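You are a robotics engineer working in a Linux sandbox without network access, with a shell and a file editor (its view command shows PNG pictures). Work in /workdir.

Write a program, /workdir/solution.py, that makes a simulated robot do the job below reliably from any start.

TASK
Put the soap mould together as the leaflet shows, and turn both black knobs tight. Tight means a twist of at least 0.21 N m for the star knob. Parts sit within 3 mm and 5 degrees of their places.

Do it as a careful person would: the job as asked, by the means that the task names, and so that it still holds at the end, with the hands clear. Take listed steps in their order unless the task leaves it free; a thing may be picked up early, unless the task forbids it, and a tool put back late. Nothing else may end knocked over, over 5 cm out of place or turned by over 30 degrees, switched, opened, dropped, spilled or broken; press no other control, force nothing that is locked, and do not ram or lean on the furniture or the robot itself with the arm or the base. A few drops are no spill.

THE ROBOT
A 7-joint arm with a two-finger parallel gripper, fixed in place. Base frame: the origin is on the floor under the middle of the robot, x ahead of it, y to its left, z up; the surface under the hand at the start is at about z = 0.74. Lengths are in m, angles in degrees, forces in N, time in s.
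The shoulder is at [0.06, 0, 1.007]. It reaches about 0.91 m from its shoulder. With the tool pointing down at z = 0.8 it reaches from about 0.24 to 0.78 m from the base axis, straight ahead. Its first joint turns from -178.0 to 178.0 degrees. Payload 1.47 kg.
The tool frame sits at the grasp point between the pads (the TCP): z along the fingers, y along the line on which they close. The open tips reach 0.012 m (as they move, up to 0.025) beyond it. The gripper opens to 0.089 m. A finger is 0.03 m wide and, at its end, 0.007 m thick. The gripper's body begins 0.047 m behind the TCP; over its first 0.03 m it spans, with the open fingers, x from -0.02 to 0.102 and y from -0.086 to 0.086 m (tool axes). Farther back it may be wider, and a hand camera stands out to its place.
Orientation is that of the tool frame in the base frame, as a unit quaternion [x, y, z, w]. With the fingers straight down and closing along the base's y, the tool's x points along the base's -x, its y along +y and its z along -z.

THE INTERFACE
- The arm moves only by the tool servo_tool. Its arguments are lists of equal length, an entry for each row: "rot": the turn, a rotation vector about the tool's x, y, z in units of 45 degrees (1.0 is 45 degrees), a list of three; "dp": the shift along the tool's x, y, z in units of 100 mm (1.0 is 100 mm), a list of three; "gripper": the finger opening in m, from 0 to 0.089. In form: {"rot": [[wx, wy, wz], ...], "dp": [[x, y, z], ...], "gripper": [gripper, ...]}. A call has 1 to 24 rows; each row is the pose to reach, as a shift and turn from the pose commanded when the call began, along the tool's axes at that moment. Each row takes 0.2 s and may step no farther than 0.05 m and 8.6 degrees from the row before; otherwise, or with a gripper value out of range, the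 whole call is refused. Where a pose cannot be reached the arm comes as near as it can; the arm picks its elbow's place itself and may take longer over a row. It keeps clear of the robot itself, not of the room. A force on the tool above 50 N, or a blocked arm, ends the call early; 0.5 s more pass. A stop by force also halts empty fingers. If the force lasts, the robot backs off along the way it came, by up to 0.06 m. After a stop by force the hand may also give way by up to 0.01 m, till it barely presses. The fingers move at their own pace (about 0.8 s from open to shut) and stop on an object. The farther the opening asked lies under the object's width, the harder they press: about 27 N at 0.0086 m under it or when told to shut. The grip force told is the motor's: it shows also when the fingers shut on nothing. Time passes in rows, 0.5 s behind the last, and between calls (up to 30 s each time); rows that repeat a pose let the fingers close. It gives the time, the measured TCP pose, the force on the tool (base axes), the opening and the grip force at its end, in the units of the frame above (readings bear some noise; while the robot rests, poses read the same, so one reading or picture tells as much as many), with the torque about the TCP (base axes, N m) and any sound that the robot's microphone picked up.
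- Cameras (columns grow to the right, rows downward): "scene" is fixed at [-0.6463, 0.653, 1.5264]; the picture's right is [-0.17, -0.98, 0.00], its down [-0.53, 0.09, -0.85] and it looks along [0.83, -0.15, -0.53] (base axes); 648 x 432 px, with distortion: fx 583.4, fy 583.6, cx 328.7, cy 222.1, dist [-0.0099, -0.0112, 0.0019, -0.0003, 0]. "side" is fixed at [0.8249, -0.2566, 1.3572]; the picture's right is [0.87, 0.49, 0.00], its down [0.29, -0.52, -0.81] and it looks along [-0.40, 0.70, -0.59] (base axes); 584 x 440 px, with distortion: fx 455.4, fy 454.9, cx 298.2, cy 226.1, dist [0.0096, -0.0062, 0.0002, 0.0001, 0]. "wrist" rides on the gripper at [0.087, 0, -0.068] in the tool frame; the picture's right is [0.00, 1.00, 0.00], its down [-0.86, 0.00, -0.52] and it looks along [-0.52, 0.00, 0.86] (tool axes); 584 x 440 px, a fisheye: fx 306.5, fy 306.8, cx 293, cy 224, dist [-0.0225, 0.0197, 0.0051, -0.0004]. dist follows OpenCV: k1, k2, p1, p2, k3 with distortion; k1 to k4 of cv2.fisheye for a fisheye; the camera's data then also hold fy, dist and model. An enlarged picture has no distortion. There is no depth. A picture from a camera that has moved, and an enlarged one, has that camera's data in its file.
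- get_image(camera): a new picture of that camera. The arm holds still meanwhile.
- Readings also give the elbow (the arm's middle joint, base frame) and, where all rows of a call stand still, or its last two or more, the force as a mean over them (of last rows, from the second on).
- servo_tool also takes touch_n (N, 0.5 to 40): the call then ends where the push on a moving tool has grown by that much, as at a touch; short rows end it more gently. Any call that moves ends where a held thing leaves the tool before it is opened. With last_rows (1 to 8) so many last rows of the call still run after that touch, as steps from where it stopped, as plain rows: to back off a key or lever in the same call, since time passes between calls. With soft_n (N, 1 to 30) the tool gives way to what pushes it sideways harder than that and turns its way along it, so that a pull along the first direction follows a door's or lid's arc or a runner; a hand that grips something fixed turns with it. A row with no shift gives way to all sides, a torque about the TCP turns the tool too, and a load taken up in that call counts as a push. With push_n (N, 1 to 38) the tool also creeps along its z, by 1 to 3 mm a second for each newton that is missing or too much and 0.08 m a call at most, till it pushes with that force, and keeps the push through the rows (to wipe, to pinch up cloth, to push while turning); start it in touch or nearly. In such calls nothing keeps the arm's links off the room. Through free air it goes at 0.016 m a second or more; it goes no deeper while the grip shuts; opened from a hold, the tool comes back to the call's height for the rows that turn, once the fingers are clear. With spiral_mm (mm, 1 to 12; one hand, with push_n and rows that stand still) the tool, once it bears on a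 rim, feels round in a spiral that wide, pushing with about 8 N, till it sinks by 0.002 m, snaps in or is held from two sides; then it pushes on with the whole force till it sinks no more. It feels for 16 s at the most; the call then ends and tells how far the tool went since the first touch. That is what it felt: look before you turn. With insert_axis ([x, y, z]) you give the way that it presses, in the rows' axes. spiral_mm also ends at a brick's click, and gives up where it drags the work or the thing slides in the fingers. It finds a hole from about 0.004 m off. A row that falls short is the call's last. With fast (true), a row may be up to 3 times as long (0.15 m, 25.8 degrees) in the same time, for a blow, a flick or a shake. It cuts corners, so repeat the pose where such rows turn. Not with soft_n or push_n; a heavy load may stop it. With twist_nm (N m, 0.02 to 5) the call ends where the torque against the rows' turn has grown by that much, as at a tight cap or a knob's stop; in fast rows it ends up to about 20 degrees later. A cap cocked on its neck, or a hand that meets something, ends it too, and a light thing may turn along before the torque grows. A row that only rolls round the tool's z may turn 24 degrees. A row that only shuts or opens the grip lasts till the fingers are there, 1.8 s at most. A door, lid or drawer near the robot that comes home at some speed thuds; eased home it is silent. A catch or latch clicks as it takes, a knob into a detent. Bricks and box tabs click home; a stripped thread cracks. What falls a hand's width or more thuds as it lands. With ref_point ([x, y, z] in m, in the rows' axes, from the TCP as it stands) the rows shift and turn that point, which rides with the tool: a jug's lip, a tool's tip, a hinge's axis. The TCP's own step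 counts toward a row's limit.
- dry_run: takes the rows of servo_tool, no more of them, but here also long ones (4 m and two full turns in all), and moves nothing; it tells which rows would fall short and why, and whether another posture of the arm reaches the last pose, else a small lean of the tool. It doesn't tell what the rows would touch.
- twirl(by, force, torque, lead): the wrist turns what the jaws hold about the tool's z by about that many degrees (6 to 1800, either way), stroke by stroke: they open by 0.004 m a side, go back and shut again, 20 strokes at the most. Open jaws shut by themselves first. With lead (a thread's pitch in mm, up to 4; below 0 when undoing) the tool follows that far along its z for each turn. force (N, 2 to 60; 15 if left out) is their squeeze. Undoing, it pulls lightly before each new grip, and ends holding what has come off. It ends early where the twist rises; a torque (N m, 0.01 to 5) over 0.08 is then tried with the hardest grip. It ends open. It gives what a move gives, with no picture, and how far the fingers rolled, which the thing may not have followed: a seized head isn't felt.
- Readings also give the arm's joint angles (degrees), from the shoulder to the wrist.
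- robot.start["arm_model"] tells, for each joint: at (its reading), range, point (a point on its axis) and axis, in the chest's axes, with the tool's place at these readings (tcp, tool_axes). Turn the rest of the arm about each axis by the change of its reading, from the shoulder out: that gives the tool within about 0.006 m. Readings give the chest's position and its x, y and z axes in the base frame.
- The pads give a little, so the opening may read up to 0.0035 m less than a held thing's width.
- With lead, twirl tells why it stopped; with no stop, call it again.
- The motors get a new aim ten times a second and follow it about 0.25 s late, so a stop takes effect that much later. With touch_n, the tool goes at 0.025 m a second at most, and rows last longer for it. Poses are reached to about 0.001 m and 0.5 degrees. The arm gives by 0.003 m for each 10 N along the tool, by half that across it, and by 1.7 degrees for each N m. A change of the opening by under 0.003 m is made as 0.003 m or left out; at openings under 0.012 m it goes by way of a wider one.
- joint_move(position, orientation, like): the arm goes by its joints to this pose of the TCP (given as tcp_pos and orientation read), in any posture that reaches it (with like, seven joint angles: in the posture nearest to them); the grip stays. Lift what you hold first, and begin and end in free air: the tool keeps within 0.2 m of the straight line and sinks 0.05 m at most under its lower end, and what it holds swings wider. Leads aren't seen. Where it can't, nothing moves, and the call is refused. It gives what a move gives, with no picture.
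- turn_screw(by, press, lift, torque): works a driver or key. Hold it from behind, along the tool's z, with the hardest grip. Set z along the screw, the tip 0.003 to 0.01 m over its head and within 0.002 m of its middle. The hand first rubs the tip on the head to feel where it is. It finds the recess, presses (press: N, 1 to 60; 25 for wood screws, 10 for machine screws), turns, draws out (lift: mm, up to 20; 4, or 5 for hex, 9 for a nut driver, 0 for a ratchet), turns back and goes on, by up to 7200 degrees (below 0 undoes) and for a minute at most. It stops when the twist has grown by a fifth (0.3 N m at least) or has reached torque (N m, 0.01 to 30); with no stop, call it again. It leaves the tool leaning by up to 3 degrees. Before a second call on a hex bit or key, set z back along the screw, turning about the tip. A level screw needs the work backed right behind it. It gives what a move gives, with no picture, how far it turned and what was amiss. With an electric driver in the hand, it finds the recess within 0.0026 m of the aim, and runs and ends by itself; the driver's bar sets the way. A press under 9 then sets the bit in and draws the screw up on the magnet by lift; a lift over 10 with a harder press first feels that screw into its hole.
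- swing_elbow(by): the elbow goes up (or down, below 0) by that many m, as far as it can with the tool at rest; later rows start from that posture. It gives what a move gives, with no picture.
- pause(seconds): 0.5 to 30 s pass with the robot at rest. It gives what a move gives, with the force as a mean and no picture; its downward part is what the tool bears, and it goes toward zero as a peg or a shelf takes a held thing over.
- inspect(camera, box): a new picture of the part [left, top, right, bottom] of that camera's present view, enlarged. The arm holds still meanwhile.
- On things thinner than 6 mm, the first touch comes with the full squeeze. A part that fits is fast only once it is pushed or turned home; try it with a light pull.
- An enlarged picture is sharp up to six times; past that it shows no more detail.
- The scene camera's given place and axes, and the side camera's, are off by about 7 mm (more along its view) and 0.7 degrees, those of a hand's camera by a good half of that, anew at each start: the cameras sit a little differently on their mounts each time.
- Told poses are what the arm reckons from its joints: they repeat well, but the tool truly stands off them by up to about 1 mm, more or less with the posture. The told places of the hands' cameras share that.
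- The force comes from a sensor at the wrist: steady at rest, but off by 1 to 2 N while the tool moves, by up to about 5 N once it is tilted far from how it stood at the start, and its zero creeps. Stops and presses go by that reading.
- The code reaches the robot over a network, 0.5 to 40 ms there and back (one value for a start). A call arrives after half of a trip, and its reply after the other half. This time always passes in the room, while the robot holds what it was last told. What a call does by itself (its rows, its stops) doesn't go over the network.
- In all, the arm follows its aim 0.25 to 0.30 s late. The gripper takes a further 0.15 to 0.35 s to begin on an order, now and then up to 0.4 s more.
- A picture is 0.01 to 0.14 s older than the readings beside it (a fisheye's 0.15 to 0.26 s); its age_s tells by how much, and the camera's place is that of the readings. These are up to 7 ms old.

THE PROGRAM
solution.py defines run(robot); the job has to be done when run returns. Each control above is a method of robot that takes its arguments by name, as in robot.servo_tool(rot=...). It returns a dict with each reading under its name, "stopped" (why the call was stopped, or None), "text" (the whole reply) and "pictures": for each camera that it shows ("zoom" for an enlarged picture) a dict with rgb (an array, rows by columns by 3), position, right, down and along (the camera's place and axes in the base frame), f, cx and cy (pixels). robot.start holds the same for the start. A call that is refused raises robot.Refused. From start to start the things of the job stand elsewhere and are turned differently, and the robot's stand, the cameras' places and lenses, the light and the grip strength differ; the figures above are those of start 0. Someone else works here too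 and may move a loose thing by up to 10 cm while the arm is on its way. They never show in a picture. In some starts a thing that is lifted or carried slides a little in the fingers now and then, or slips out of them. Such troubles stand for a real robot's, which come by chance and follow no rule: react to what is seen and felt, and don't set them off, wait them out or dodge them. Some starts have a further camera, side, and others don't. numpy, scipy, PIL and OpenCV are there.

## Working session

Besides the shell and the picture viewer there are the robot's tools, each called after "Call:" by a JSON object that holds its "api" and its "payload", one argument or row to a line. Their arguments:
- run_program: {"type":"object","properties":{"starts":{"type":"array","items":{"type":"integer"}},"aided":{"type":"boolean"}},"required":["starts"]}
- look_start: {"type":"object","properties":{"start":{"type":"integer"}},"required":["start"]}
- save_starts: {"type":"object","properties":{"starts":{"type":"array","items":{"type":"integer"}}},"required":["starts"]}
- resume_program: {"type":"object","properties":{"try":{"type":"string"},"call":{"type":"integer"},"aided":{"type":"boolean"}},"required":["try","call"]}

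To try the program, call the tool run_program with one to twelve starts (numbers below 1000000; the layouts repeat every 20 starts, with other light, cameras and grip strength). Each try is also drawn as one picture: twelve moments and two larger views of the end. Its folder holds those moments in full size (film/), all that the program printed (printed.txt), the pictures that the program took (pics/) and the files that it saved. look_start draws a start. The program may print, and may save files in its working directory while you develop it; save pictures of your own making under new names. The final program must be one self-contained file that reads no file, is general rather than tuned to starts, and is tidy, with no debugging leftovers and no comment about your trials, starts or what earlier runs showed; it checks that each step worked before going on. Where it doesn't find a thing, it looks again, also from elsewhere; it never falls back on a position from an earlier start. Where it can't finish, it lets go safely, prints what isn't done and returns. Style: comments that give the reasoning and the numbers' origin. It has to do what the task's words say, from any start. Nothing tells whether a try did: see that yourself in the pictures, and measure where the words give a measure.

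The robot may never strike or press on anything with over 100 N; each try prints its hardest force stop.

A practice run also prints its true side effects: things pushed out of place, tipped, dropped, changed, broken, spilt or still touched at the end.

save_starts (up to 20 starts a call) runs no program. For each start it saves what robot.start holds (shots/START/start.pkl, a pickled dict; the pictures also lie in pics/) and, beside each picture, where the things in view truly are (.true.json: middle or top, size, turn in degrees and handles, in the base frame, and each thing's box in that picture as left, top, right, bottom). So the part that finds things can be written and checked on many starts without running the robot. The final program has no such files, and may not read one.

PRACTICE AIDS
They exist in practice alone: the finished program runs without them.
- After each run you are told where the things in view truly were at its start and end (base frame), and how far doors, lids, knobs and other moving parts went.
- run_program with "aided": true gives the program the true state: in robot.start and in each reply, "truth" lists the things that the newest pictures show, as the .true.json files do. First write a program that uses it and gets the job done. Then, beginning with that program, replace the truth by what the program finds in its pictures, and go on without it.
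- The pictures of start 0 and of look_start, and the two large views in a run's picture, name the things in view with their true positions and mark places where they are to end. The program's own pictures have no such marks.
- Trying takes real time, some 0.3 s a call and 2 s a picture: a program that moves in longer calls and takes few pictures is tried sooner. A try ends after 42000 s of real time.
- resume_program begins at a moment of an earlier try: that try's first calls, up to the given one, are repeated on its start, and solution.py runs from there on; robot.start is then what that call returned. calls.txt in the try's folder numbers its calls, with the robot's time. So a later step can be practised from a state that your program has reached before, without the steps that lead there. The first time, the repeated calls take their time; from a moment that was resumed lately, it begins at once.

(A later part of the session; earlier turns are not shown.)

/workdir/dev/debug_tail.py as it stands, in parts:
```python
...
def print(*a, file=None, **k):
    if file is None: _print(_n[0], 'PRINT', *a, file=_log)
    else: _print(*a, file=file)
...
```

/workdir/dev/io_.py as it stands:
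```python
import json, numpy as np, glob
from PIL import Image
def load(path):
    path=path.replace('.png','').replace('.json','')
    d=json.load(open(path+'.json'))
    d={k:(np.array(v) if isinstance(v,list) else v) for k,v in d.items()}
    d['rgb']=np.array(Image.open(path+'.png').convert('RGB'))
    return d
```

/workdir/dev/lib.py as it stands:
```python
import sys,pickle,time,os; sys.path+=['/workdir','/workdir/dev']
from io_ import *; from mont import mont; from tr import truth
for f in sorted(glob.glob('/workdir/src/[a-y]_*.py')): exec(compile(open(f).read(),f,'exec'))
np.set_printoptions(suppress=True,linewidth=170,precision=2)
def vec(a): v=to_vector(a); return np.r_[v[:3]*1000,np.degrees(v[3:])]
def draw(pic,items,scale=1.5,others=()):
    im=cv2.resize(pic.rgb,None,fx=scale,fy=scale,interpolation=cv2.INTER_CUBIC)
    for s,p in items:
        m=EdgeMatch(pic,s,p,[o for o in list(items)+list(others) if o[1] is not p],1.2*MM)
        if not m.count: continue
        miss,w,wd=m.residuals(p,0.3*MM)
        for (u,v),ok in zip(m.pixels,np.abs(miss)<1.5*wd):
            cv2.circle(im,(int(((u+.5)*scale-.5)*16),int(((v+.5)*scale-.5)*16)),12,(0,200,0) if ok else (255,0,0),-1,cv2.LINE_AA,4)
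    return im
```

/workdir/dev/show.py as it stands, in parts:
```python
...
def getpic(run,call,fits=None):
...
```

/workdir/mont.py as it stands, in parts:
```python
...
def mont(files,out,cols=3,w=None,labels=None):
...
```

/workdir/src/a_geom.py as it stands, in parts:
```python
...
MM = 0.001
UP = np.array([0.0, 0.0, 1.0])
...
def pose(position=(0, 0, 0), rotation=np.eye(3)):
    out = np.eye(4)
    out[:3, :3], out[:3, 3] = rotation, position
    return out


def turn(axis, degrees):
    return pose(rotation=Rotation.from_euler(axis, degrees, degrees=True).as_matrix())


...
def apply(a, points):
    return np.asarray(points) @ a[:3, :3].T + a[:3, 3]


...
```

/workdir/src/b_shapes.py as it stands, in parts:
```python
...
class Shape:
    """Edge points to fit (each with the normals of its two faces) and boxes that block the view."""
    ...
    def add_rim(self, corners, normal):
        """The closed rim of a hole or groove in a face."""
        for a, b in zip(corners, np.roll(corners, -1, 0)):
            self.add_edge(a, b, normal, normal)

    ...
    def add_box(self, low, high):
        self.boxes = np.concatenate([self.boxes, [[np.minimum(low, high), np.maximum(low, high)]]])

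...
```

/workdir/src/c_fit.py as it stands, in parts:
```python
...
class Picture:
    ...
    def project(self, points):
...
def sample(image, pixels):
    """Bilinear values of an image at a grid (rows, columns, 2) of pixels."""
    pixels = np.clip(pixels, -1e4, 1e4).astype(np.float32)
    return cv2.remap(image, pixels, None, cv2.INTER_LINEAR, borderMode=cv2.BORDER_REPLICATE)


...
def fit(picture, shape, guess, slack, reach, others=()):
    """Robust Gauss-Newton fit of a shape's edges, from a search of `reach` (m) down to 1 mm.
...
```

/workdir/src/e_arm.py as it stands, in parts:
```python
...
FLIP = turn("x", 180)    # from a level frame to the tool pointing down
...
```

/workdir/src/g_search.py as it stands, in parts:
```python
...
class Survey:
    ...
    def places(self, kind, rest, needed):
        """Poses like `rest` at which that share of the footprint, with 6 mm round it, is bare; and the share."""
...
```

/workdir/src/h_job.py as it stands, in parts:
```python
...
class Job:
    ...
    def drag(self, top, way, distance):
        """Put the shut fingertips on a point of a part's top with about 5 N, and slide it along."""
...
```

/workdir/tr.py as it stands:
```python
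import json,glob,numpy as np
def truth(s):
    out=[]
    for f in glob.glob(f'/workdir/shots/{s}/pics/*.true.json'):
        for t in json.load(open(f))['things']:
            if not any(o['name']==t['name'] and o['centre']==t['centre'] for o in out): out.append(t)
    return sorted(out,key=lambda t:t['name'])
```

```bash
cd /workdir && cat dev/show.py; cat dev/l.sh; cat dev/debug_tail.py; ls runs | tail -30; dev/l.sh 26 20 180 215 220
```

```text
# usage: show.py RUN cols width call[:raw] ...   -> tmp/m.png  (fits drawn)
from lib import *
def rundir(r): return r if os.path.isdir(r) else glob.glob(f'/workdir/runs/{int(r):03d}_*')[0]
def picmap(run):
    calls=[int(l.split()[0]) for l in open(run+'/calls.txt') if l.split() and l.split()[-1] in('get_image','inspect')]
    files=sorted((f for f in glob.glob(run+'/pics/*.png') if not os.path.basename(f).startswith('000')),key=lambda f:int(os.path.basename(f).split('_')[0]))
    return dict(zip(calls,[f[:-4] for f in files]))
KINDS={k.name:k for k in list(globals().values()) if isinstance(k,Kind)}
def getpic(run,call,fits=None):
    fits=fits or pickle.load(open(run+'/fits.pkl','rb'))
    p=Picture(load(picmap(run)[call])); mine=[f for f in fits if f[0]==call]
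    if mine:
        p.camera=mine[0][3]
        for boxes,q in mine[0][5]:
            s=Shape(); s.boxes=boxes; p.hidden_by.append((s,q)); p.tool=q
    def kind(f):
        if len(f)<7 or not f[6]: return KINDS[f[1]]
        sh=plate_shape()
        for i,seat in f[6].items(): sh.add_shape(STEPS[i].kind.shape,seat)
        return Kind('mould',(250,150,0),lambda s:sh,any_colour)
    return p,[(kind(f),f[2]) for f in mine if f[1]]
if __name__=='__main__':
    run=rundir(sys.argv[1]); cols,w=int(sys.argv[2]),int(sys.argv[3]); ims=[]
    for a in sys.argv[4:]:
        p,items=getpic(run,int(a.split(':')[0]))
        im=draw(p,[] if ':' in a else [(k.shape,q) for k,q in items],w/p.size[0]); cv2.putText(im,a,(5,20),0,0.6,(255,255,0),2); ims.append(im)
    mont(ims,'/workdir/tmp/m.png',cols,w)
#!/bin/bash
# l.sh RUN START from to
awk -v a=$3 -v b=$4 '$1>=a && $1<=b' /workdir/runs/$(printf %03d $1)_*start$2/log.txt | sed "s/servo //; s/{'touch_n': \([0-9]*\)}/T\1/; s/-0\.0/0/g; s/\.0\b//g" | cut -c1-${5:-170}


# ======== dev logging (not part of the final program)
import pickle as _pk, sys as _sys, traceback as _tb
np.set_printoptions(suppress=True, linewidth=200, precision=1)
_log = open('log.txt', 'w', buffering=1); _n = [0]; _fits = []; _known = {}; _truths = {}
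def _vec(a): v = to_vector(a); return np.r_[v[:3] * 1000, np.degrees(v[3:])]
def _s(v): return '[' + ' '.join(f'{x:.1f}' for x in v) + ']'
def _isjob(f): return any(isinstance(f.f_locals.get('self'), c) for c in (Job, Mould, Finder, Survey))
def _who():
    f = _sys._getframe(2); names = []
    while f:
        if _isjob(f): names.append(f.f_code.co_name)
        f = f.f_back
    return '<'.join(n for n in names[:2] if n not in ('assemble', 'attempt'))
def _truth(r):
    if r.get('truth'): _truths[_n[0]] = r['truth']
    T = r.get('truth') or []
    for t in (T['things'] if isinstance(T, dict) else T):
        if 'centre' not in t: continue
        c = np.array(t['centre']); K = _known.setdefault(t['name'], [])
        if np.linalg.norm(c - r['tcp_pos']) < 0.06 and r['grasp_force'] > 5: continue
        if not any(np.linalg.norm(c - k) < 0.0025 for k in K):
            K.append(c)
            if _n[0]: print(_n[0], '  TRUE', t['name'], _s(c * 1000), t.get('yaw'), t.get('tilt'), file=_log)
class _Spy:
    def __init__(s, r): s._r = r; s.start = r.start; s.Refused = r.Refused; _truth(r.start); s.last = r.start
    def __getattr__(s, name):
        def call(**kw):
            r = getattr(s._r, name)(**kw); _n[0] += 1
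            who = _who()
            if 'tcp_pos' in r: s.last = r
            if name in ('get_image', 'inspect'): _truth({**s.last, **r})
            elif 'tcp_pos' in r:
                extra = [l for l in r['text'].split('\n') if l.split(':')[0] not in ('clock','tcp_pos','orientation','wrist_force','mean force','ft_torque','gripper_width','grasp_force','joint angles','elbow','chest position','chest axes','stops so far') and not l.startswith('joints allow')]
                extra = ' | '.join(extra).replace("the force on the tool changed by as much as was asked; the commanded pose now lies on the row's line, as far along as the tool got", 'TOUCH')
                print(_n[0], 'M', who, name[:5], len(kw.get('dp', [])), {k: v for k, v in kw.items() if k not in ('rot', 'dp', 'gripper')} or '', f"t{r['clock']:.0f}", _s(np.array(r['tcp_pos']) * 1000), 'F', _s(r.get('mean force', r['wrist_force'])), f"Tz{r['ft_torque'][2]} w{r['gripper_width']*1000:.1f} g{r['grasp_force']:.0f} j{r['joint angles'][2]:.0f}/{r['joint angles'][6]:.0f}", '!! ' + extra if extra else '', file=_log)
            return r
        return call
_job = []; _init0 = Job.__init__
def _init(self, robot): _job.append(self); _init0(self, robot)
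Job.__init__ = _init
_refit0, _find0 = refit, find
_names = {id(k.shape): k.name for k in list(globals().values()) if isinstance(k, Kind)}
def _keep(p, shape, place): _fits.append((_n[0], _names.get(id(shape), 'plate'), place, p.camera, p.lens, [(s.boxes, q) for s, q in p.hidden_by], None if id(shape) in _names else dict(_job[0].mould.parts.items() and [(STEPS.index(k), v) for k, v in _job[0].mould.parts.items()])))
def refit(picture, shape, guess, *a, **k):
    f = _refit0(picture, shape, guess, *a, **k)
    if True:
        print(_n[0], '  fit', _who(), _names.get(id(shape), 'mould'), f'{f.share:.2f} n{f.count} d', _s(_vec(inverse(guess) @ f.place)), '@', _s(f.place[:3, 3] * 1000), f'{heading(f.place):.1f}', file=_log); _keep(picture, shape, f.place)
    return f
def find(picture, kind, *a, **k):
    F = _find0(picture, kind, *a, **k)
    print(_n[0], '  find', _who(), kind.name, *[f'{f.share:.2f} n{f.count}{_s(f.place[:3, 3] * 1000)}{heading(f.place):.0f}/{tilt(f.place):.0f}' for f in F[:3]], file=_log)
    for f in F[:3]: _keep(picture, kind.shape, f.place)
    return F
_print = print
def print(*a, file=None, **k):
    if file is None: _print(_n[0], 'PRINT', *a, file=_log)
    else: _print(*a, file=file)
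_lower0 = Job.lower
def _lower(self, goal, *a):
    n = _n[0]; ok = _lower0(self, goal, *a); print('PUT', ok, 'calls', _n[0] - n, _s(_vec(inverse(goal) @ self.arm.tool)[:3])); return ok
Job.lower = _lower
_sv0 = Survey.__init__
def _sv(self, *a):
    _sv0(self, *a); _pk.dump((self.bare, edge_points(self.things), self.ground[0, 0]), open(f'survey{_n[0]}.pkl', 'wb'))
Survey.__init__ = _sv
_sd0 = Job.set_down
def _sd(self, kind, grip, target):
    print('NOTE set_down', _s(target[:3, 3] * 1000), 'hand', _s(hand_angles(target @ grip)), f'az {azimuth(target[:3, 3]):.0f}'); return _sd0(self, kind, grip, target)
Job.set_down = _sd
_run0 = run
def run(robot):
    try: _run0(_Spy(robot))
    except Exception: _print('EXC', _tb.format_exc()[-400:], file=_log); _print(_tb.format_exc()[-100:])
    finally: _pk.dump(_fits, open('fits.pkl', 'wb')); _pk.dump(_truths, open('truths.pkl', 'wb'))
021_start14
021_start16
021_start17
021_start18
021_start19
021_start2
021_start6
021_start7
021_start8
022_start10
023_start10
024_start10
025_start40
025_start41
025_start42
025_start43
025_start44
025_start45
025_start46
025_start47
025_start48
025_start49
026_start20
026_start22
026_start23
026_start24
026_start27
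026_start28
026_start29
026_start32
180   fit take knob 0.98 n100 d [0.2 0 -0.2 0 0 0] @ [674.2 119.2 754.2] -7.2
181 M take 3  t296 [673.8 118.7 812.6] F [0 -0.1 0.2] Tz0.01 w44 g0 j-16/10 
182 M take 10 T5 t298 [674.7 119 772.1] F [-0.3 0.2 0.6] Tz0 w44 g0 j-15/10 
183 M take 3  t300 [674.3 118.8 772.3] F [-0.2 0.1 0.2] Tz0.01 w31.2 g28 j-15/10 
184 M take 8 T7 t302 [674.7 119.1 797.5] F [0 -0.2 -0.2] Tz0 w31.2 g28 j-16/10 
186   fit held<take knob 0.98 n92 d [-0.1 -0.8 1.1 0 0 -0.1] @ [674.8 118.4 780.1] -7.2
187 M _insert 8  t304 [590.9 195 925.3] F [0.2 -0.6 0.3] Tz0.01 w61.2 g0 j-11/-5 !! heard: thud
187 PRINT NOTE drop knob {'step': 7, 'at': 0.25, 'done': True}
188 M _insert 3  t306 [590.5 195.8 924.8] F [-0.2 -0.2 0.1] Tz0 w0 g20 j-11/-4 
188 PRINT Trouble with the knob: it slipped out of the fingers.
189 M withdraw 1  t307 [590.4 196.8 924.7] F [-0.3 0 0.3] Tz0.01 w0 g21 j-11/-4 
190 M withdraw 3  t308 [590.4 196.9 924.6] F [-0.2 0.1 0.2] Tz0 w4 g0 j-11/-4 
191 M withdraw 8  t310 [590.3 197 964.2] F [-0.3 0 0.2] Tz0.01 w4 g0 j-10/-4 
192 M search_at<search 8  t314 [525 172.1 1049.7] F [-0.4 0.8 0.2] Tz03 w88.8 g0 j-10/2 
193   TRUE star knob [618 125 754] -32 180
193   find hints<search_at knob 0.81 n100[617.2 124.7 753.2]56/0 0.69 n100[596.1 179.9 753.2]55/0 0.56 n100[745.9 255.6 751.2]57/1
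193   find hints<search_at knob 0.79 n100[615.8 127.2 766.7]56/1 0.64 n100[595.4 179.6 767.1]55/0 0.57 n100[780.5 215 766.2]38/1
193   find hints<search_at knob 0.51 n100[618.7 262 840.5]24/0 0.48 n100[718.1 182.1 839.6]51/0 0.48 n100[687.2 209.3 840.6]49/1
193   find hints<search_at knob 0.57 n100[725.9 181.6 822]38/1 0.52 n100[610.5 135.8 818.8]54/1 0.51 n100[591.5 180.4 818.7]54/0
194   fit search_at<search knob 0.88 n100 d [0.5 1.6 4.1 -0.9 0.5 1.1] @ [616.2 126 757.3] 57.2
195 M take 13  t318 [615.4 126.7 835.1] F [0 -0.1 0.1] Tz0.01 w55.6 g0 j-14/11 
197   fit take knob 0.73 n100 d [1.4 -5.3 -1.9 -7.6 -7.5 -1.9] @ [621.4 124.2 755.5] 55.9
198 M take 4  t320 [609.8 123.2 813] F [-0.2 0.3 0.2] Tz0 w43.6 g0 j-14/12 
200   fit take knob 0.77 n100 d [-0.4 0.3 -0.1 0.6 -0.7 -0.9] @ [621 124.1 755.3] 55.1
201 M take 3  t321 [610.2 121.9 813] F [-0.5 0.4 0.3] Tz01 w43.6 g0 j-14/11 
202 M take 11 T5 t324 [616.8 123.3 779.4] F [-0.7 0 0.8] Tz0 w43.6 g0 j-12/10 !! stopped in row 11: TOUCH
203 M drag_clear<take 3  t325 [617.1 123.3 779.1] F [-2.3 -0.2 5] Tz03 w44 g1 j-12/10 
204 M drag_clear<take 5  t327 [608.8 121.8 818.3] F [-0.1 0.2 0.4] Tz0.01 w43.6 g0 j-14/11 
206   fit drag_clear<take knob 0.76 n100 d [0.1 -0.1 0.1 -0.3 -0.6 -0.7] @ [621.1 124 755.4] 54.5
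207 M drag<drag_clear 22  t332 [620.5 124.2 827.9] F [0.3 -0.2 0.1] Tz0.01 w0 g20 j-4/-74 
208 M drag<drag_clear 15 T3 t336 [621.2 124.2 787.7] F [-1.8 -0.3 5] Tz0 w0 g20 j-4/-75 !! stopped in row 15: TOUCH
209 M drag<drag_clear 1  t337 [621.2 124.2 787.7] F [-1.7 -0.2 4.1] Tz0 w0 g22 j-4/-75 
210 M drag<drag_clear 5 T8 t338 [621.5 128.4 787.4] F [0.1 1.4 2.4] Tz0.01 w0 g22 j-4/-74 !! stopped in row 4: TOUCH
211 M drag<drag_clear 2  t339 [621.7 127.5 815.7] F [-0.1 0.4 0] Tz0 w0 g20 j-4/-74 
211 PRINT Trouble with the knob: the hand met something beside it.
212 M withdraw 1  t340 [621.7 127.6 814.5] F [-0.2 0.1 0.3] Tz0 w0 g20 j-4/-74 
213 M withdraw 3  t341 [621.7 127.2 814.5] F [-0.1 0.1 0.2] Tz0 w4 g0 j-4/-74 
214 M withdraw 8  t343 [621.6 127.2 854.3] F [-0.1 -0.3 0.3] Tz0 w4 g0 j-4/-74 
215 M search_at<search 18  t347 [552.7 112.6 1048.5] F [0.1 1.1 0.4] Tz05 w88.8 g0 j-2/1 
```

```bash
cd /workdir && md5sum solution.py && cat dev/lib.py | head -40 && python3 dev/show.py runs/026_start20 4 380 180:raw 194:raw 197:raw 200:raw 180 194 197 200 && md5sum solution.py
```

```text
b6b83c1d375b2c2f2ac74012976cabca  solution.py
import sys,pickle,time,os; sys.path+=['/workdir','/workdir/dev']
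from io_ import *; from mont import mont; from tr import truth
for f in sorted(glob.glob('/workdir/src/[a-y]_*.py')): exec(compile(open(f).read(),f,'exec'))
np.set_printoptions(suppress=True,linewidth=170,precision=2)
def vec(a): v=to_vector(a); return np.r_[v[:3]*1000,np.degrees(v[3:])]
def draw(pic,items,scale=1.5,others=()):
    im=cv2.resize(pic.rgb,None,fx=scale,fy=scale,interpolation=cv2.INTER_CUBIC)
    for s,p in items:
        m=EdgeMatch(pic,s,p,[o for o in list(items)+list(others) if o[1] is not p],1.2*MM)
        if not m.count: continue
        miss,w,wd=m.residuals(p,0.3*MM)
        for (u,v),ok in zip(m.pixels,np.abs(miss)<1.5*wd):
            cv2.circle(im,(int(((u+.5)*scale-.5)*16),int(((v+.5)*scale-.5)*16)),12,(0,200,0) if ok else (255,0,0),-1,cv2.LINE_AA,4)
    return im
b6b83c1d375b2c2f2ac74012976cabca  solution.py
```

View /workdir/tmp/m.png

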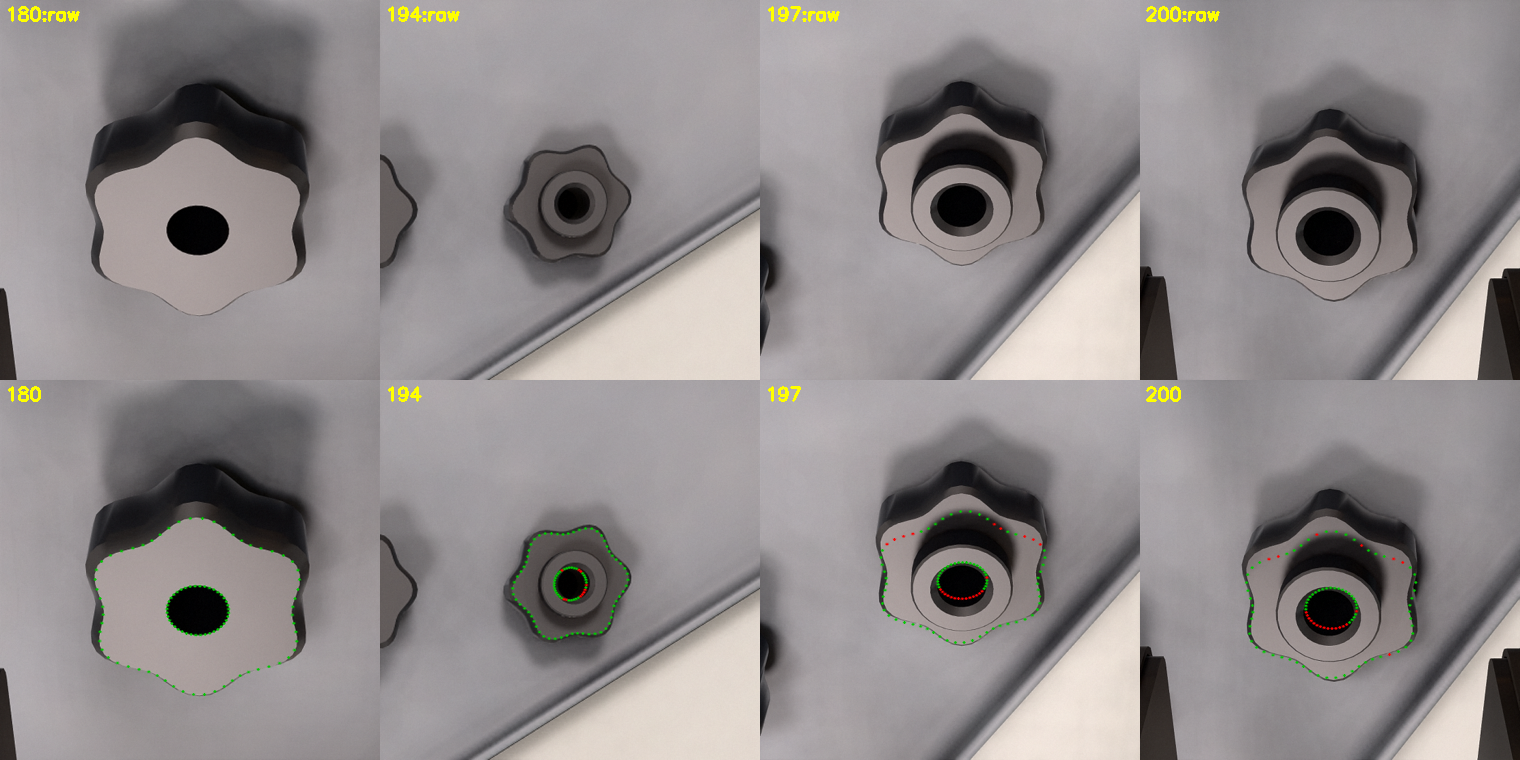

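```bash
cd /workdir && for s in 22 23 27 28 29; do echo == $s; n=$(grep 'NOTE drop' runs/026_start$s/log.txt | cut -d' ' -f1); dev/l.sh 26 $s $n $((n+24)) 150 | grep -v ' M withdraw\|_insert' | grep 'fit\|TRUE\|PRINT\|!!'; done
```

```text
== 22
186 PRINT NOTE drop knob {'step': 7, 'at': 0.69, 'done': True}
187 PRINT Trouble with the knob: it slipped out of the fingers.
191   TRUE star knob [454 421 753] -96 42
191   fit track<check mould 0.86 n1647 d [0.5 1.1 0 0 0 0] @ [351.3 514.6 757.3] 135.9
191   fit shows_seated<check divider 0.92 n96 d [-1.1 -0.3 0 0.1 -0.2 -0.1] @ [331.9 534.9 784.8] -134.2
191   fit shows_seated<check clamp bar 0.95 n263 d [-0.6 0.6 0 -0.1 -0.1 0.1] @ [351.3 513.6 819.6] 136
194   fit search_at<search knob 0.51 n100 d [0.9 -0.3 -0.3 0.8 0.6 4.3] @ [521 302.5 765.8] 42.6
195   fit search_at<search knob 0.75 n60 d [-0.6 -1.3 -2.3 8.6 0.2 -3.3] @ [487 213 818.7] 43.2
196   fit search_at<search knob 0.60 n100 d [0.2 -0.3 -0.5 0.8 -0.4 2.4] @ [522.6 374.4 749.2] 43.3
197   fit search_at<search knob 0.66 n100 d [-2.3 -0.3 -0.5 0.6 -0.1 14] @ [485.1 344.5 763.8] 63.3
200   fit search_at<search knob 0.51 n100 d [-0.2 -0.4 0.1 -0.4 -0.7 0.6] @ [593.4 296.8 750.8] 39.3
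201   fit search_at<search knob 0.52 n100 d [0.7 -0.5 0 0.4 5.2 -0.8] @ [556.7 262.9 751.1] 42.8
202   fit search_at<search knob 0.55 n100 d [-2.2 0 -9.5 0.5 0.1 0.9] @ [489.2 393.8 812.2] 41.5
203   fit search_at<search knob 0.55 n100 d [0.5 -9.5 -1.7 0.5 1.8 -1.5] @ [515 360 818.6] -1.9
206   fit search_at<search knob 0.96 n100 d [-0.1 -0.5 0 -0.6 0.5 0.5] @ [502.6 166.7 752.4] 42.7
209   fit take knob 0.98 n100 d [-0.3 0.9 1.5 0.8 0.7 0.4] @ [501.8 167.2 753.9] 43.1
== 23
202 PRINT NOTE drop knob {'step': 7, 'at': 0.39, 'done': True}
203 PRINT Trouble with the knob: it slipped out of the fingers.
207   TRUE star knob [452 -163 753] -73 45
207   fit track<check mould 0.81 n1233 d [-0.4 -0.3 -0.1 0 0 -0.3] @ [490.1 -61.7 757.3] 10.3
207   fit shows_seated<check divider 0.92 n62 d [0.1 -0.3 -0.4 -0.1 0.1 0.2] @ [517.8 -56.8 784.3] 100.5
207   fit shows_seated<check clamp bar 0.93 n160 d [0.2 0 -0.3 -0.4 0 0] @ [490.6 -62 819.3] 10.3
210   fit search_at<search knob 0.94 n100 d [-0.2 0.2 0.4 -0.1 0 -1.4] @ [399.1 -346.5 752.4] -0.5
213   fit take knob 0.98 n100 d [1.3 1.8 1.5 0.2 0.3 0.3] @ [400.4 -344.7 753.9] -0.2
216   fit take knob 0.98 n100 d [0.2 -0.1 -0.1 0 0 0] @ [400.5 -344.8 753.8] -0.2
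222   fit held<take knob 0.88 n98 d [0.2 0.1 0.1 0 0 0] @ [400.5 -344.7 778.8] -0.1
225   fit held<hover knob 0.97 n99 d [0.1 0.2 0.2 0.2 0.1 0] @ [380.9 -82.7 907.5] 70.1
225   fit track<hover mould 0.88 n882 d [-0.2 0 0.2 0 0 0] @ [489.9 -61.8 757.4] 10.3
== 27
189 PRINT NOTE drop knob {'step': 7, 'at': 0.45, 'done': True}
190 PRINT Trouble with the knob: it slipped out of the fingers.
194   TRUE star knob [450 199 754] -93 180
194   fit track<check mould 0.88 n1803 d [0.8 -0.2 -0.8 0 0 0] @ [320.3 399 755.9] 84.7
194   fit shows_seated<check divider 0.91 n100 d [0.4 0.1 -0.4 0.1 0 -0.1] @ [322.5 426.5 783] 174.6
194   fit shows_seated<check clamp bar 0.97 n257 d [0.3 0.1 -0.4 0 -0.1 0] @ [320.2 399.3 817.9] 84.7
197   fit search_at<search knob 0.98 n100 d [-0.3 0.5 -0.3 0.4 -0.2 -1.9] @ [428.2 131.6 752.6] 45
200   fit take knob 0.98 n100 d [-0.9 1.1 0.8 -0.4 1.2 0.2] @ [426.7 131.7 753.4] 45.2
202   TRUE star knob [480 51 754] -67 0
203   fit take knob 0.01 n100 d [0 0.7 -0.1 0 0 -0.2] @ [426.3 132.2 753.3] 45
203 PRINT Trouble with the knob: it is no longer where it was.
207   fit search_at<search knob 0.86 n100 d [-0.9 -1.1 0.9 0.9 -0.2 -2.1] @ [448.5 194.8 767.4] -3.6
210   fit take knob 0.66 n100 d [2.1 4.6 -15.6 -1.2 0.3 0] @ [450.9 199.2 751.8] -3.5
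213   fit take knob 0.73 n100 d [0.1 0.9 -0.5 0.6 -0.5 -0.1] @ [451 200.1 751.3] -3.7
== 28
189 PRINT NOTE drop knob {'step': 7, 'at': 0.24, 'done': True}
190 PRINT Trouble with the knob: it slipped out of the fingers.
195   TRUE star knob [432 -347 754] -9 180
196   fit search_at<search knob 0.82 n100 d [-0.4 -0.2 -0.6 -0.9 0 -0.6] @ [435.5 -343.6 766] 21.3
199   fit take knob 0.66 n100 d [1 -9 -0.7 2.5 1 -0.1] @ [439.7 -351.6 765.3] 21.3
202   fit take knob 0.72 n100 d [-2 2.8 -12.7 -1.9 -1.3 0.2] @ [436.5 -349.3 752.8] 21.5
208   fit held<take knob 0.64 n96 d [-0.1 0.1 1.4 -7.1 -0.1 0] @ [436.9 -349.2 779.8] 21.4
211   fit held<hover knob 0.62 n94 d [0.4 0.2 -1.2 1.6 0.4 0] @ [618 26.7 904.4] 53.9
212   fit held<hover knob 0.68 n95 d [0.1 -0.2 0.4 1.1 0 0.1] @ [618.2 26 907.4] 53.9
212   fit track<hover mould 0.80 n891 d [0 0.6 0.5 0 0 0] @ [507.1 37.3 757.6] 173.7
== 29
189 PRINT NOTE drop knob {'step': 7, 'at': 0.47, 'done': True}
190 PRINT Trouble with the knob: it slipped out of the fingers.
194   TRUE star knob [489 93 749] -20 0
194   fit track<check mould 0.87 n1427 d [-0.4 0.3 0.1 0 0 -0.1] @ [402.6 264.3 757.6] 0.8
194   fit shows_seated<check divider 0.98 n96 d [0.4 0.2 -0.6 0.1 -0.1 0.3] @ [430.1 265.2 784.6] 91.1
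194   fit shows_seated<check clamp bar 0.92 n217 d [-0.3 0.3 -0.3 -0.1 0.1 -0.1] @ [402.3 264.8 819.7] 0.7
197   fit search_at<search knob 0.97 n100 d [-0.2 -0.1 -0.4 -0.5 0.1 -0.8] @ [572.2 26.4 752.1] 52.8
200   fit take knob 0.98 n100 d [-1.1 1.9 2.5 0.5 -0.2 0.1] @ [570 26.7 754.6] 52.8
203   fit take knob 0.98 n100 d [0.1 -0.2 0.2 0.1 0.2 -0.1] @ [570.2 26.7 754.8] 52.8
209   fit held<take knob 0.98 n96 d [-0.3 -0.3 0.2 0.2 0.3 0] @ [570.7 26.6 780.4] 52.8
212   fit held<hover knob 0.96 n94 d [-0.3 -0.3 0.2 0.2 0.4 0] @ [290.7 263.4 906.3] 120.6
212   fit track<hover mould 0.83 n1616 d [1.2 0.9 -0.4 0 0 0] @ [403.8 265.2 757.3] 0.8
```

```bash
cd /workdir && dev/l.sh 26 22 225 420 130 | grep 'fit .* knob\|TRUE\|PRINT' | head -40; echo; dev/l.sh 26 23 235 330 130 | grep 'fit .* knob\|TRUE\|PRINT' | head -30; cat dev/tr.py; python3 -c "
import pickle
T=pickle.load(open('runs/026_start22/truths.pkl','rb'))
t=T[191]; t=t['things'] if isinstance(t,dict) else t
for x in t: print(x)
" | cut -c1-260
```

```text
228   fit held<take knob 0.98 n98 d [0 -0.6 0.5 0 -0.5 0] @ [569.6 200.7 779.6] 44.6
231   fit held<hover knob 0.90 n98 d [0 -0.7 1.5 0 0 -0.1] @ [431.7 436.5 908.2] 75.7
234   fit held<hover knob 0.90 n98 d [0 -0.7 1.6 0 0 -0.1] @ [432 436.6 854.8] 76.2
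236 PRINT PUT True calls 1 [-0.4 0.5 -0.4]
246   TRUE star knob [432 437 836] -32 0
247   fit shows_seated<check knob 0.98 n100 d [0 0.1 0.9 0 -0.1 -17.4] @ [431.6 437.4 836.2] 118.6
250   fit search_at<search knob 0.53 n100 d [-9.4 -0.8 -0.4 -0.1 0.5 2.2] @ [513 261.8 822] 27.5
251   fit search_at<search knob 0.59 n100 d [1 0.9 0.3 2.9 -12.8 -3.4] @ [460.8 409.4 766.4] 51.5
252   fit search_at<search knob 0.49 n100 d [1.8 0.1 0.6 0.6 12.8 2] @ [595.7 275.4 768.3] 27.5
253   fit search_at<search knob 0.61 n100 d [-0.7 0.7 -2.9 -2 0.3 -3.4] @ [486.9 335.8 748.7] 37.2
256   fit search_at<search knob 0.63 n100 d [2.6 -0.3 -0.2 -1.1 -13.1 0.9] @ [460.6 420 749.9] 50
257   fit search_at<search knob 0.58 n100 d [-0.7 1 -17.8 0.1 -0.3 -0.8] @ [486.4 335.9 748.3] 30.3
258   fit search_at<search knob 0.59 n100 d [-0.1 0 -1.5 1 0.6 1.4] @ [561.3 258.6 749.2] 43
259   fit search_at<search knob 0.60 n100 d [0.6 -0.8 -0.4 1.3 1.3 5.7] @ [456.6 388.3 819.7] 58.1
262   fit search_at<search knob 0.60 n100 d [-0.1 -0.4 1.3 0 0.2 -14] @ [414.3 66.2 753.9] -8.9
263   fit search_at<search knob 0.56 n100 d [1.4 0.1 2.8 10.9 0 0.8] @ [589.3 174.8 843.3] 42.4
264   fit search_at<search knob 0.61 n100 d [-0.2 2.2 1 -0.5 -7 2.7] @ [599 206.4 751.5] 34.5
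265   fit search_at<search knob 0.66 n100 d [11.5 2.2 0.3 -0.3 -0.1 4.5] @ [370.1 129.6 753.7] 49.2
268   fit search_at<search knob 0.55 n100 d [-17 3.6 0.8 0.2 0 8.5] @ [446.1 405.3 754.3] 62
269   fit search_at<search knob 0.49 n100 d [0.4 -1.2 0.5 0 0 0.5] @ [524.9 363.4 754] 38.7
270   fit search_at<search knob 0.46 n100 d [-0.5 -0.7 -0.1 0.1 0 28.3] @ [630.2 242.5 753.9] 66.1
273   fit search_at<search knob 0.91 n100 d [-0.2 -0.2 -0.9 -0.1 0 2] @ [460.6 417.2 753] 2
276   fit take knob 0.69 n100 d [0.4 -0.2 -0.4 0 0 -0.8] @ [461 417 752.6] 1.2
279   fit take knob 0.66 n100 d [0.1 -0.2 -1.3 0 0 -0.2] @ [461.2 416.8 751.4] 0.9
282 PRINT Trouble with the knob: the fingers did not shut on it.
286   TRUE star knob [483 445 749] -91 0
287   fit shows_seated<check knob 0.98 n100 d [-0.8 -0.1 0.7 0 -0.2 -17.4] @ [432.9 436.9 836.3] 118.6
292   fit search_at<search knob 0.98 n100 d [-0.3 0.8 -4.3 -0.6 0.4 -0.3] @ [483.3 445.2 748.9] -1.2
295   fit take knob 0.98 n100 d [0.7 -0.3 -0.1 0.2 0.2 0] @ [483.9 444.9 748.8] -1.2
298   fit take knob 0.98 n100 d [0.2 -0.2 0 0 0 0] @ [484.1 444.7 748.7] -1.2
304   fit held<take knob 0.87 n90 d [0.2 1.1 1.8 -0.9 0 0] @ [484.6 445.7 775.9] -1.3
307   fit held<hover knob 0.94 n90 d [0.1 1.3 2.3 -0.6 0.1 0] @ [271 593.3 905.7] -43.9
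308   fit held<hover knob 0.90 n90 d [-0.1 0.2 1 -0.3 0.1 0] @ [270.9 593.3 906.2] -44
311   fit held<hover knob 0.96 n92 d [0.1 1.2 1.4 -0.4 0.1 -0.1] @ [271.5 592.1 853.1] -44.1
312   fit held<hover knob 0.91 n92 d [-0.1 0 0.7 -0.3 0.1 0] @ [271.5 592.2 854.6] -43.9
314 PRINT PUT True calls 1 [0.7 -0.2 -1.4]
324   TRUE star knob [270 592 836] -161 0
325   fit shows_seated<check knob 0.95 n100 d [-0.1 0 0.7 0 -0.1 41.9] @ [433.1 437 836] 178.1
326   fit shows_seated<check knob 0.98 n100 d [0.2 0.1 0.9 0 0 32.8] @ [271 592.1 836.5] 169
326 PRINT The mould is together and both knobs are tight.

242   TRUE star knob [379 -82 836] -36 0
243   fit shows_seated<check knob 0.98 n100 d [-0.7 1.1 0.5 -0.1 -0.1 -16] @ [379 -82.4 836.6] -5.4
246   fit search_at<search knob 0.51 n100 d [0.5 0.4 0.2 -0.1 -0.9 0.6] @ [452.7 -157.3 751.7] 1.2
247   fit search_at<search knob 0.63 n100 d [1.8 0.7 18 -0.2 -0.5 -1.6] @ [279.3 -13.1 856.2] 2.3
248   fit search_at<search knob 0.41 n100 d [0.2 8.5 -0.2 -0.8 -0.6 -3.1] @ [471.2 -217.8 840.1] 11.3
249   fit search_at<search knob 0.55 n100 d [-1.5 0.7 18.1 0.2 0.1 1.7] @ [436.2 -150.7 837.9] 23.8
252   fit search_at<search knob 0.86 n95 d [2.6 0 -0.9 -0.1 -13.4 9.4] @ [454.7 -156.2 750.6] 16.8
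256   fit take knob 0.71 n100 d [-5.9 -4.9 9.4 -0.8 -0.2 -8.1] @ [448.4 -163.2 758.3] 8.5
259   fit take knob 0.63 n84 d [-19.5 0.4 0.2 0.1 -0.2 -0.1] @ [429.7 -165.7 753.7] 8.4
264   TRUE soap mould plate [486 -63 789] -171 0
264   TRUE mould side board [479 -19 782] 9 0
264   TRUE mould end board [568 -50 785] -82 0
264   TRUE mould divider [459 -68 786] -82 0
264   TRUE mould side board [492 -108 782] 9 0
264   TRUE mould end board [404 -77 786] -82 0
264   TRUE mould divider [513 -59 786] -82 0
264   TRUE wooden clamp bar [487 -64 820] -171 0
264   TRUE star knob [375 -81 836] -37 0
265   fit drag_clear<take knob 0.63 n100 d [-0.3 0.8 -1.6 0 0.1 0.3] @ [429.6 -164.8 752.2] 8.6
270 PRINT Trouble with the knob: the hand met something beside it.
275   fit shows_seated<check knob 0.00 n0 d [0 0 0 0 0 0] @ [375.6 -81.4 835.9] 9.3
278   fit shows_seated<check knob 0.98 n100 d [-0.1 0 0.4 0 0 -16.6] @ [375.1 -81.1 836.6] -7.7
281   fit search_at<search knob 0.56 n100 d [0 2.4 12.8 -0.1 -0.6 -0.2] @ [451 -162.6 779.8] 24.5
282   fit search_at<search knob 0.60 n100 d [0.1 0.2 0.5 0.3 0.2 2.9] @ [442 -164.8 840.3] 20
283   fit search_at<search knob 0.55 n100 d [-0.2 -1.1 -1.7 -6.1 0.4 -0.4] @ [500.2 -211.3 765.1] 3.6
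284   fit search_at<search knob 0.47 n100 d [-0.4 -9.8 -0.7 0.4 0 0.8] @ [483.4 -295.2 821.1] 5.6
287   fit search_at<search knob 0.88 n100 d [-0.2 2.8 -2.9 14.3 -0.8 -4.1] @ [453.6 -154.5 748] 8.1
290   fit take knob 0.71 n100 d [0.4 -4 12.7 12.6 0 4.7] @ [454.8 -161.6 759.1] 12.5
293   fit take knob 0.75 n100 d [-1.8 -8.3 -1.2 -0.3 0.3 -1.5] @ [454.7 -168.6 754.2] 11.4
299   fit drag_clear<take knob 0.79 n100 d [-0.8 0.1 -2.5 -0.7 -0.1 -0.9] @ [453.8 -167.5 752] 10.5
{'name': 'soap mould plate', 'centre': [0.352, 0.515, 0.789], 'size': [0.25, 0.15, 0.099], 'yaw': -44.0, 'tilt': 0, 'foot_top_z': [0.74, 0.839]}
{'name': 'mould side board', 'centre': [0.383, 0.547, 0.782], 'size': [0.2, 0.01, 0.061], 'yaw': 136.0, 'tilt': 0, 'foot_top_z': [0.752, 0.813]}
{'name': 'mould end board', 'centre': [0.293, 0.573, 0.785], 'size': [0.13, 0.01, 0.055], 'yaw': 46.0, 'tilt': 0, 'foot_top_z': [0.758, 0.813]}
{'name': 'mould divider', 'centre': [0.332, 0.535, 0.785], 'size': [0.13, 0.005, 0.055], 'yaw': 46.0, 'tilt': 0, 'foot_top_z': [0.758, 0.813]}
{'name': 'mould side board', 'centre': [0.321, 0.483, 0.782], 'size': [0.2, 0.01, 0.061], 'yaw': 136.0, 'tilt': 0, 'foot_top_z': [0.752, 0.813]}
{'name': 'mould end board', 'centre': [0.412, 0.457, 0.785], 'size': [0.13, 0.01, 0.055], 'yaw': 46.0, 'tilt': 0, 'foot_top_z': [0.758, 0.813]}
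{'name': 'mould divider', 'centre': [0.372, 0.496, 0.785], 'size': [0.13, 0.005, 0.055], 'yaw': 46.0, 'tilt': 0, 'foot_top_z': [0.758, 0.813]}
{'name': 'wooden clamp bar', 'centre': [0.351, 0.514, 0.82], 'size': [0.25, 0.028, 0.014], 'yaw': 136.0, 'tilt': 0, 'foot_top_z': [0.813, 0.827]}
{'name': 'star knob', 'centre': [0.454, 0.421, 0.753], 'size': [0.032, 0.031, 0.018], 'yaw': -96.0, 'tilt': 42, 'foot_top_z': [0.731, 0.774]}
{'name': 'star knob', 'centre': [0.502, 0.168, 0.754], 'size': [0.032, 0.031, 0.018], 'yaw': -47.0, 'tilt': 0, 'foot_top_z': [0.745, 0.763]}
{'name': 'second soap mould tray', 'centre': [0.526, 0.259, 0.749], 'size': [0.24, 0.28, 0.019], 'yaw': -47.0, 'tilt': 0, 'foot_top_z': [0.74, 0.759]}
{'name': 'soap mould leaflet', 'centre': [0.594, 0.697, 0.873], 'size': [0.42, 0.193, 0.265], 'yaw': -52.0, 'tilt': 0, 'foot_top_z': [0.74, 1.005]}cat: dev/tr.py: No such file or directory
```

```bash
cd /workdir
python3 dev/show.py runs/026_start22 4 380 273:raw 276:raw 279:raw 255:raw && cp tmp/m.png tmp/m1.png && python3 dev/show.py runs/026_start23 4 380 252:raw 256:raw 290:raw 293:raw && python3 -c "
from PIL import Image
a,b=Image.open('tmp/m1.png'),Image.open('tmp/m.png')
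c=Image.new('RGB',(a.width,a.height+b.height)); c.paste(a,(0,0)); c.paste(b,(0,a.height)); c.save('tmp/m.png')"
```

```text
(no output)
```

View /workdir/tmp/m.png

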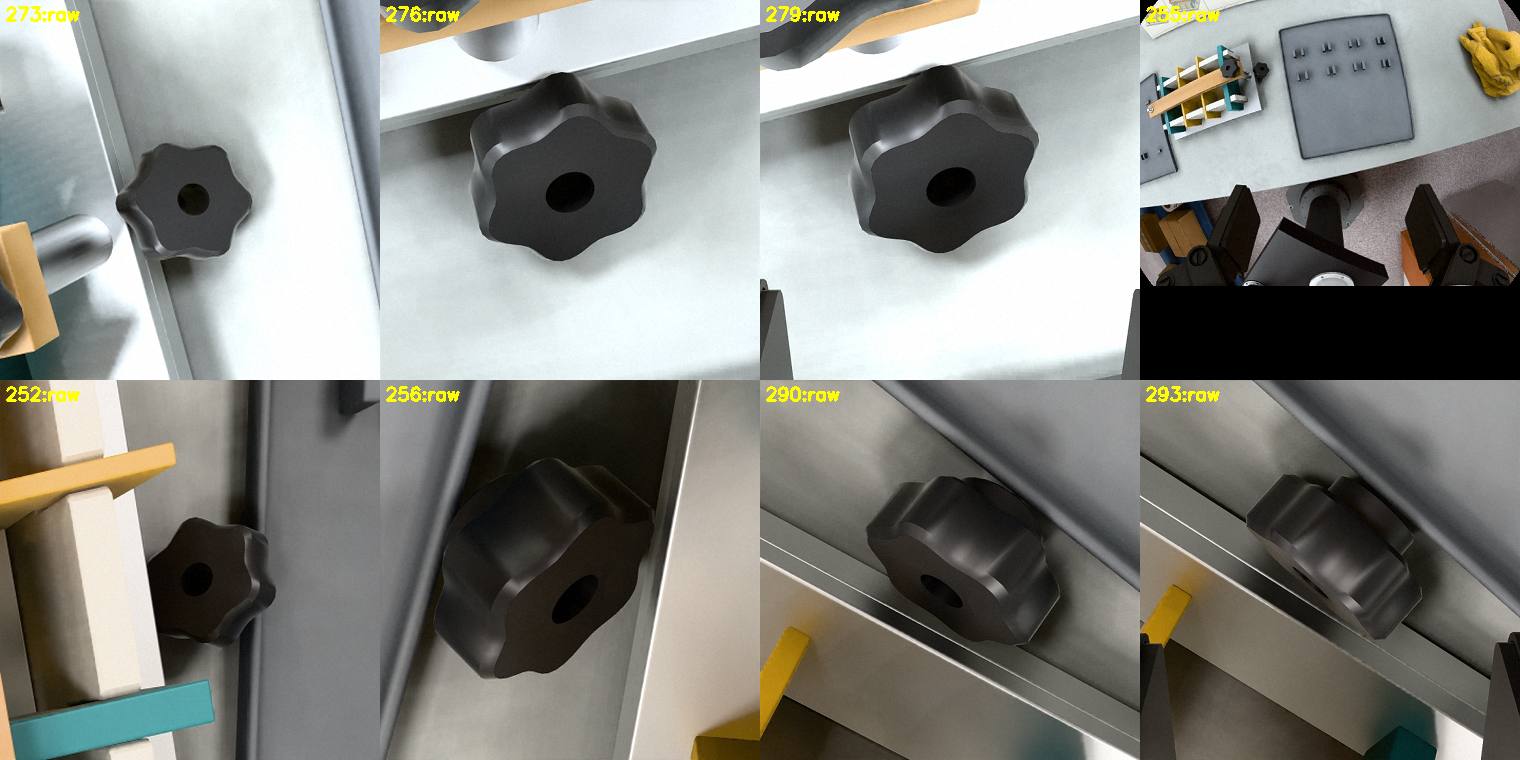

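```bash
cd /workdir
cat > dev/knobdims.py <<'EOF'
from show import *
from scipy.optimize import minimize
def rims(p):
    a=np.radians(np.arange(0,360,3.)); rays=np.column_stack([np.cos(a),np.sin(a),0*a]); lob=1.2*MM*np.cos(6*a)[:,None]
    ru,zu,rb,rc=p*MM
    return [rays*(ru+lob)+zu*UP, rays*rb-9*MM*UP, rays*rc-9*MM*UP]
cases=[('runs/026_start20',197,(618,125,754),57),('runs/026_start20',200,(618,125,754),57),('runs/026_start27',210,(450,199,753),-3.6),('runs/026_start27',213,(450,199,753),-3.6),('runs/026_start28',199,(432,-347,754),21.3),('runs/026_start28',202,(432,-347,754),21.3)]
def shape(p):
    s=Shape()
    for r in rims(p): s.add_rim(r[::2],-UP)
    s.add_box((-6*MM,-6*MM,-8*MM),(6*MM,6*MM,0)); return s
P=[getpic(r,c)[0] for r,c,_,_ in cases]
p0=np.array([14.35,-3,8.3,5.2]); places=[]
for pic,(r,c,x,yaw) in zip(P,cases):
    fs=[fit(pic,shape(p0),pose(np.array(x)*MM+(dx,dy,0))@turn('z',yaw)@FLIP,(6,6,1,.3,.3,10),3*MM) for dx in (-.002,0,.002) for dy in (-.002,0,.002)]
    f=max(fs,key=lambda f:f.share); places.append(f.place); print(r,c,round(f.share,2),f.place[:3,3]*1000)
def grad(pic):
    g=pic.smooth; gx,gy=cv2.Sobel(g,-1,1,0),cv2.Sobel(g,-1,0,1); m=np.sqrt((gx*gx+gy*gy).sum(2))/8
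    return cv2.GaussianBlur(m/(m+6),(0,0),1.2)
ims=[]
for pic,pl in zip(P,places):
    G=grad(pic)
    def cost(v):
        q=pose((v[4]*MM,v[5]*MM,0))@pl@turn('z',v[6])
        return -sum(sample(G,pic.project(apply(q,r))[None]).mean() for r in rims(v[:4]))
    best=min((minimize(cost,np.r_[p0+d,0,0,0],method='Nelder-Mead',options=dict(initial_simplex=np.r_[p0+d,0,0,0]+np.vstack([np.zeros(7),np.eye(7)*.3]),maxfev=900)) for d in np.random.default_rng(0).normal(0,.35,(6,4))),key=lambda s:s.fun)
    print(best.x,round(best.fun,2)); v=best.x
    ims.append(draw(pic,[(shape(v[:4]),pose((v[4]*MM,v[5]*MM,0))@pl@turn('z',v[6]))],480/pic.size[0]))
mont(ims,'/workdir/tmp/m.png',3,480)
EOF
python3 dev/knobdims.py
```

```text
runs/026_start20 197 0.99 [618.44 124.23 756.26]
runs/026_start20 200 0.99 [618.46 124.25 756.43]
runs/026_start27 210 0.7 [449.55 197.85 754.25]
runs/026_start27 213 0.82 [449.55 198.49 754.49]
runs/026_start28 199 0.99 [ 434.68 -348.16  756.14]
runs/026_start28 202 0.97 [ 434.89 -348.2   755.87]
[14.59 -3.05  8.54  5.5  -0.1   0.   -0.06] -2.34
[14.53 -3.04  8.52  5.48 -0.06  0.01  0.02] -2.35
[14.68 -4.01  8.75  4.31  0.63  0.56 -1.27] -1.73
[14.73 -2.91  8.6   5.54  0.22 -0.06  0.43] -1.57
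[14.59 -3.27  8.5   5.46 -0.08  0.06  0.17] -2.31
[14.56 -3.14  8.5   5.45 -0.1   0.07 -0.04] -2.18
```

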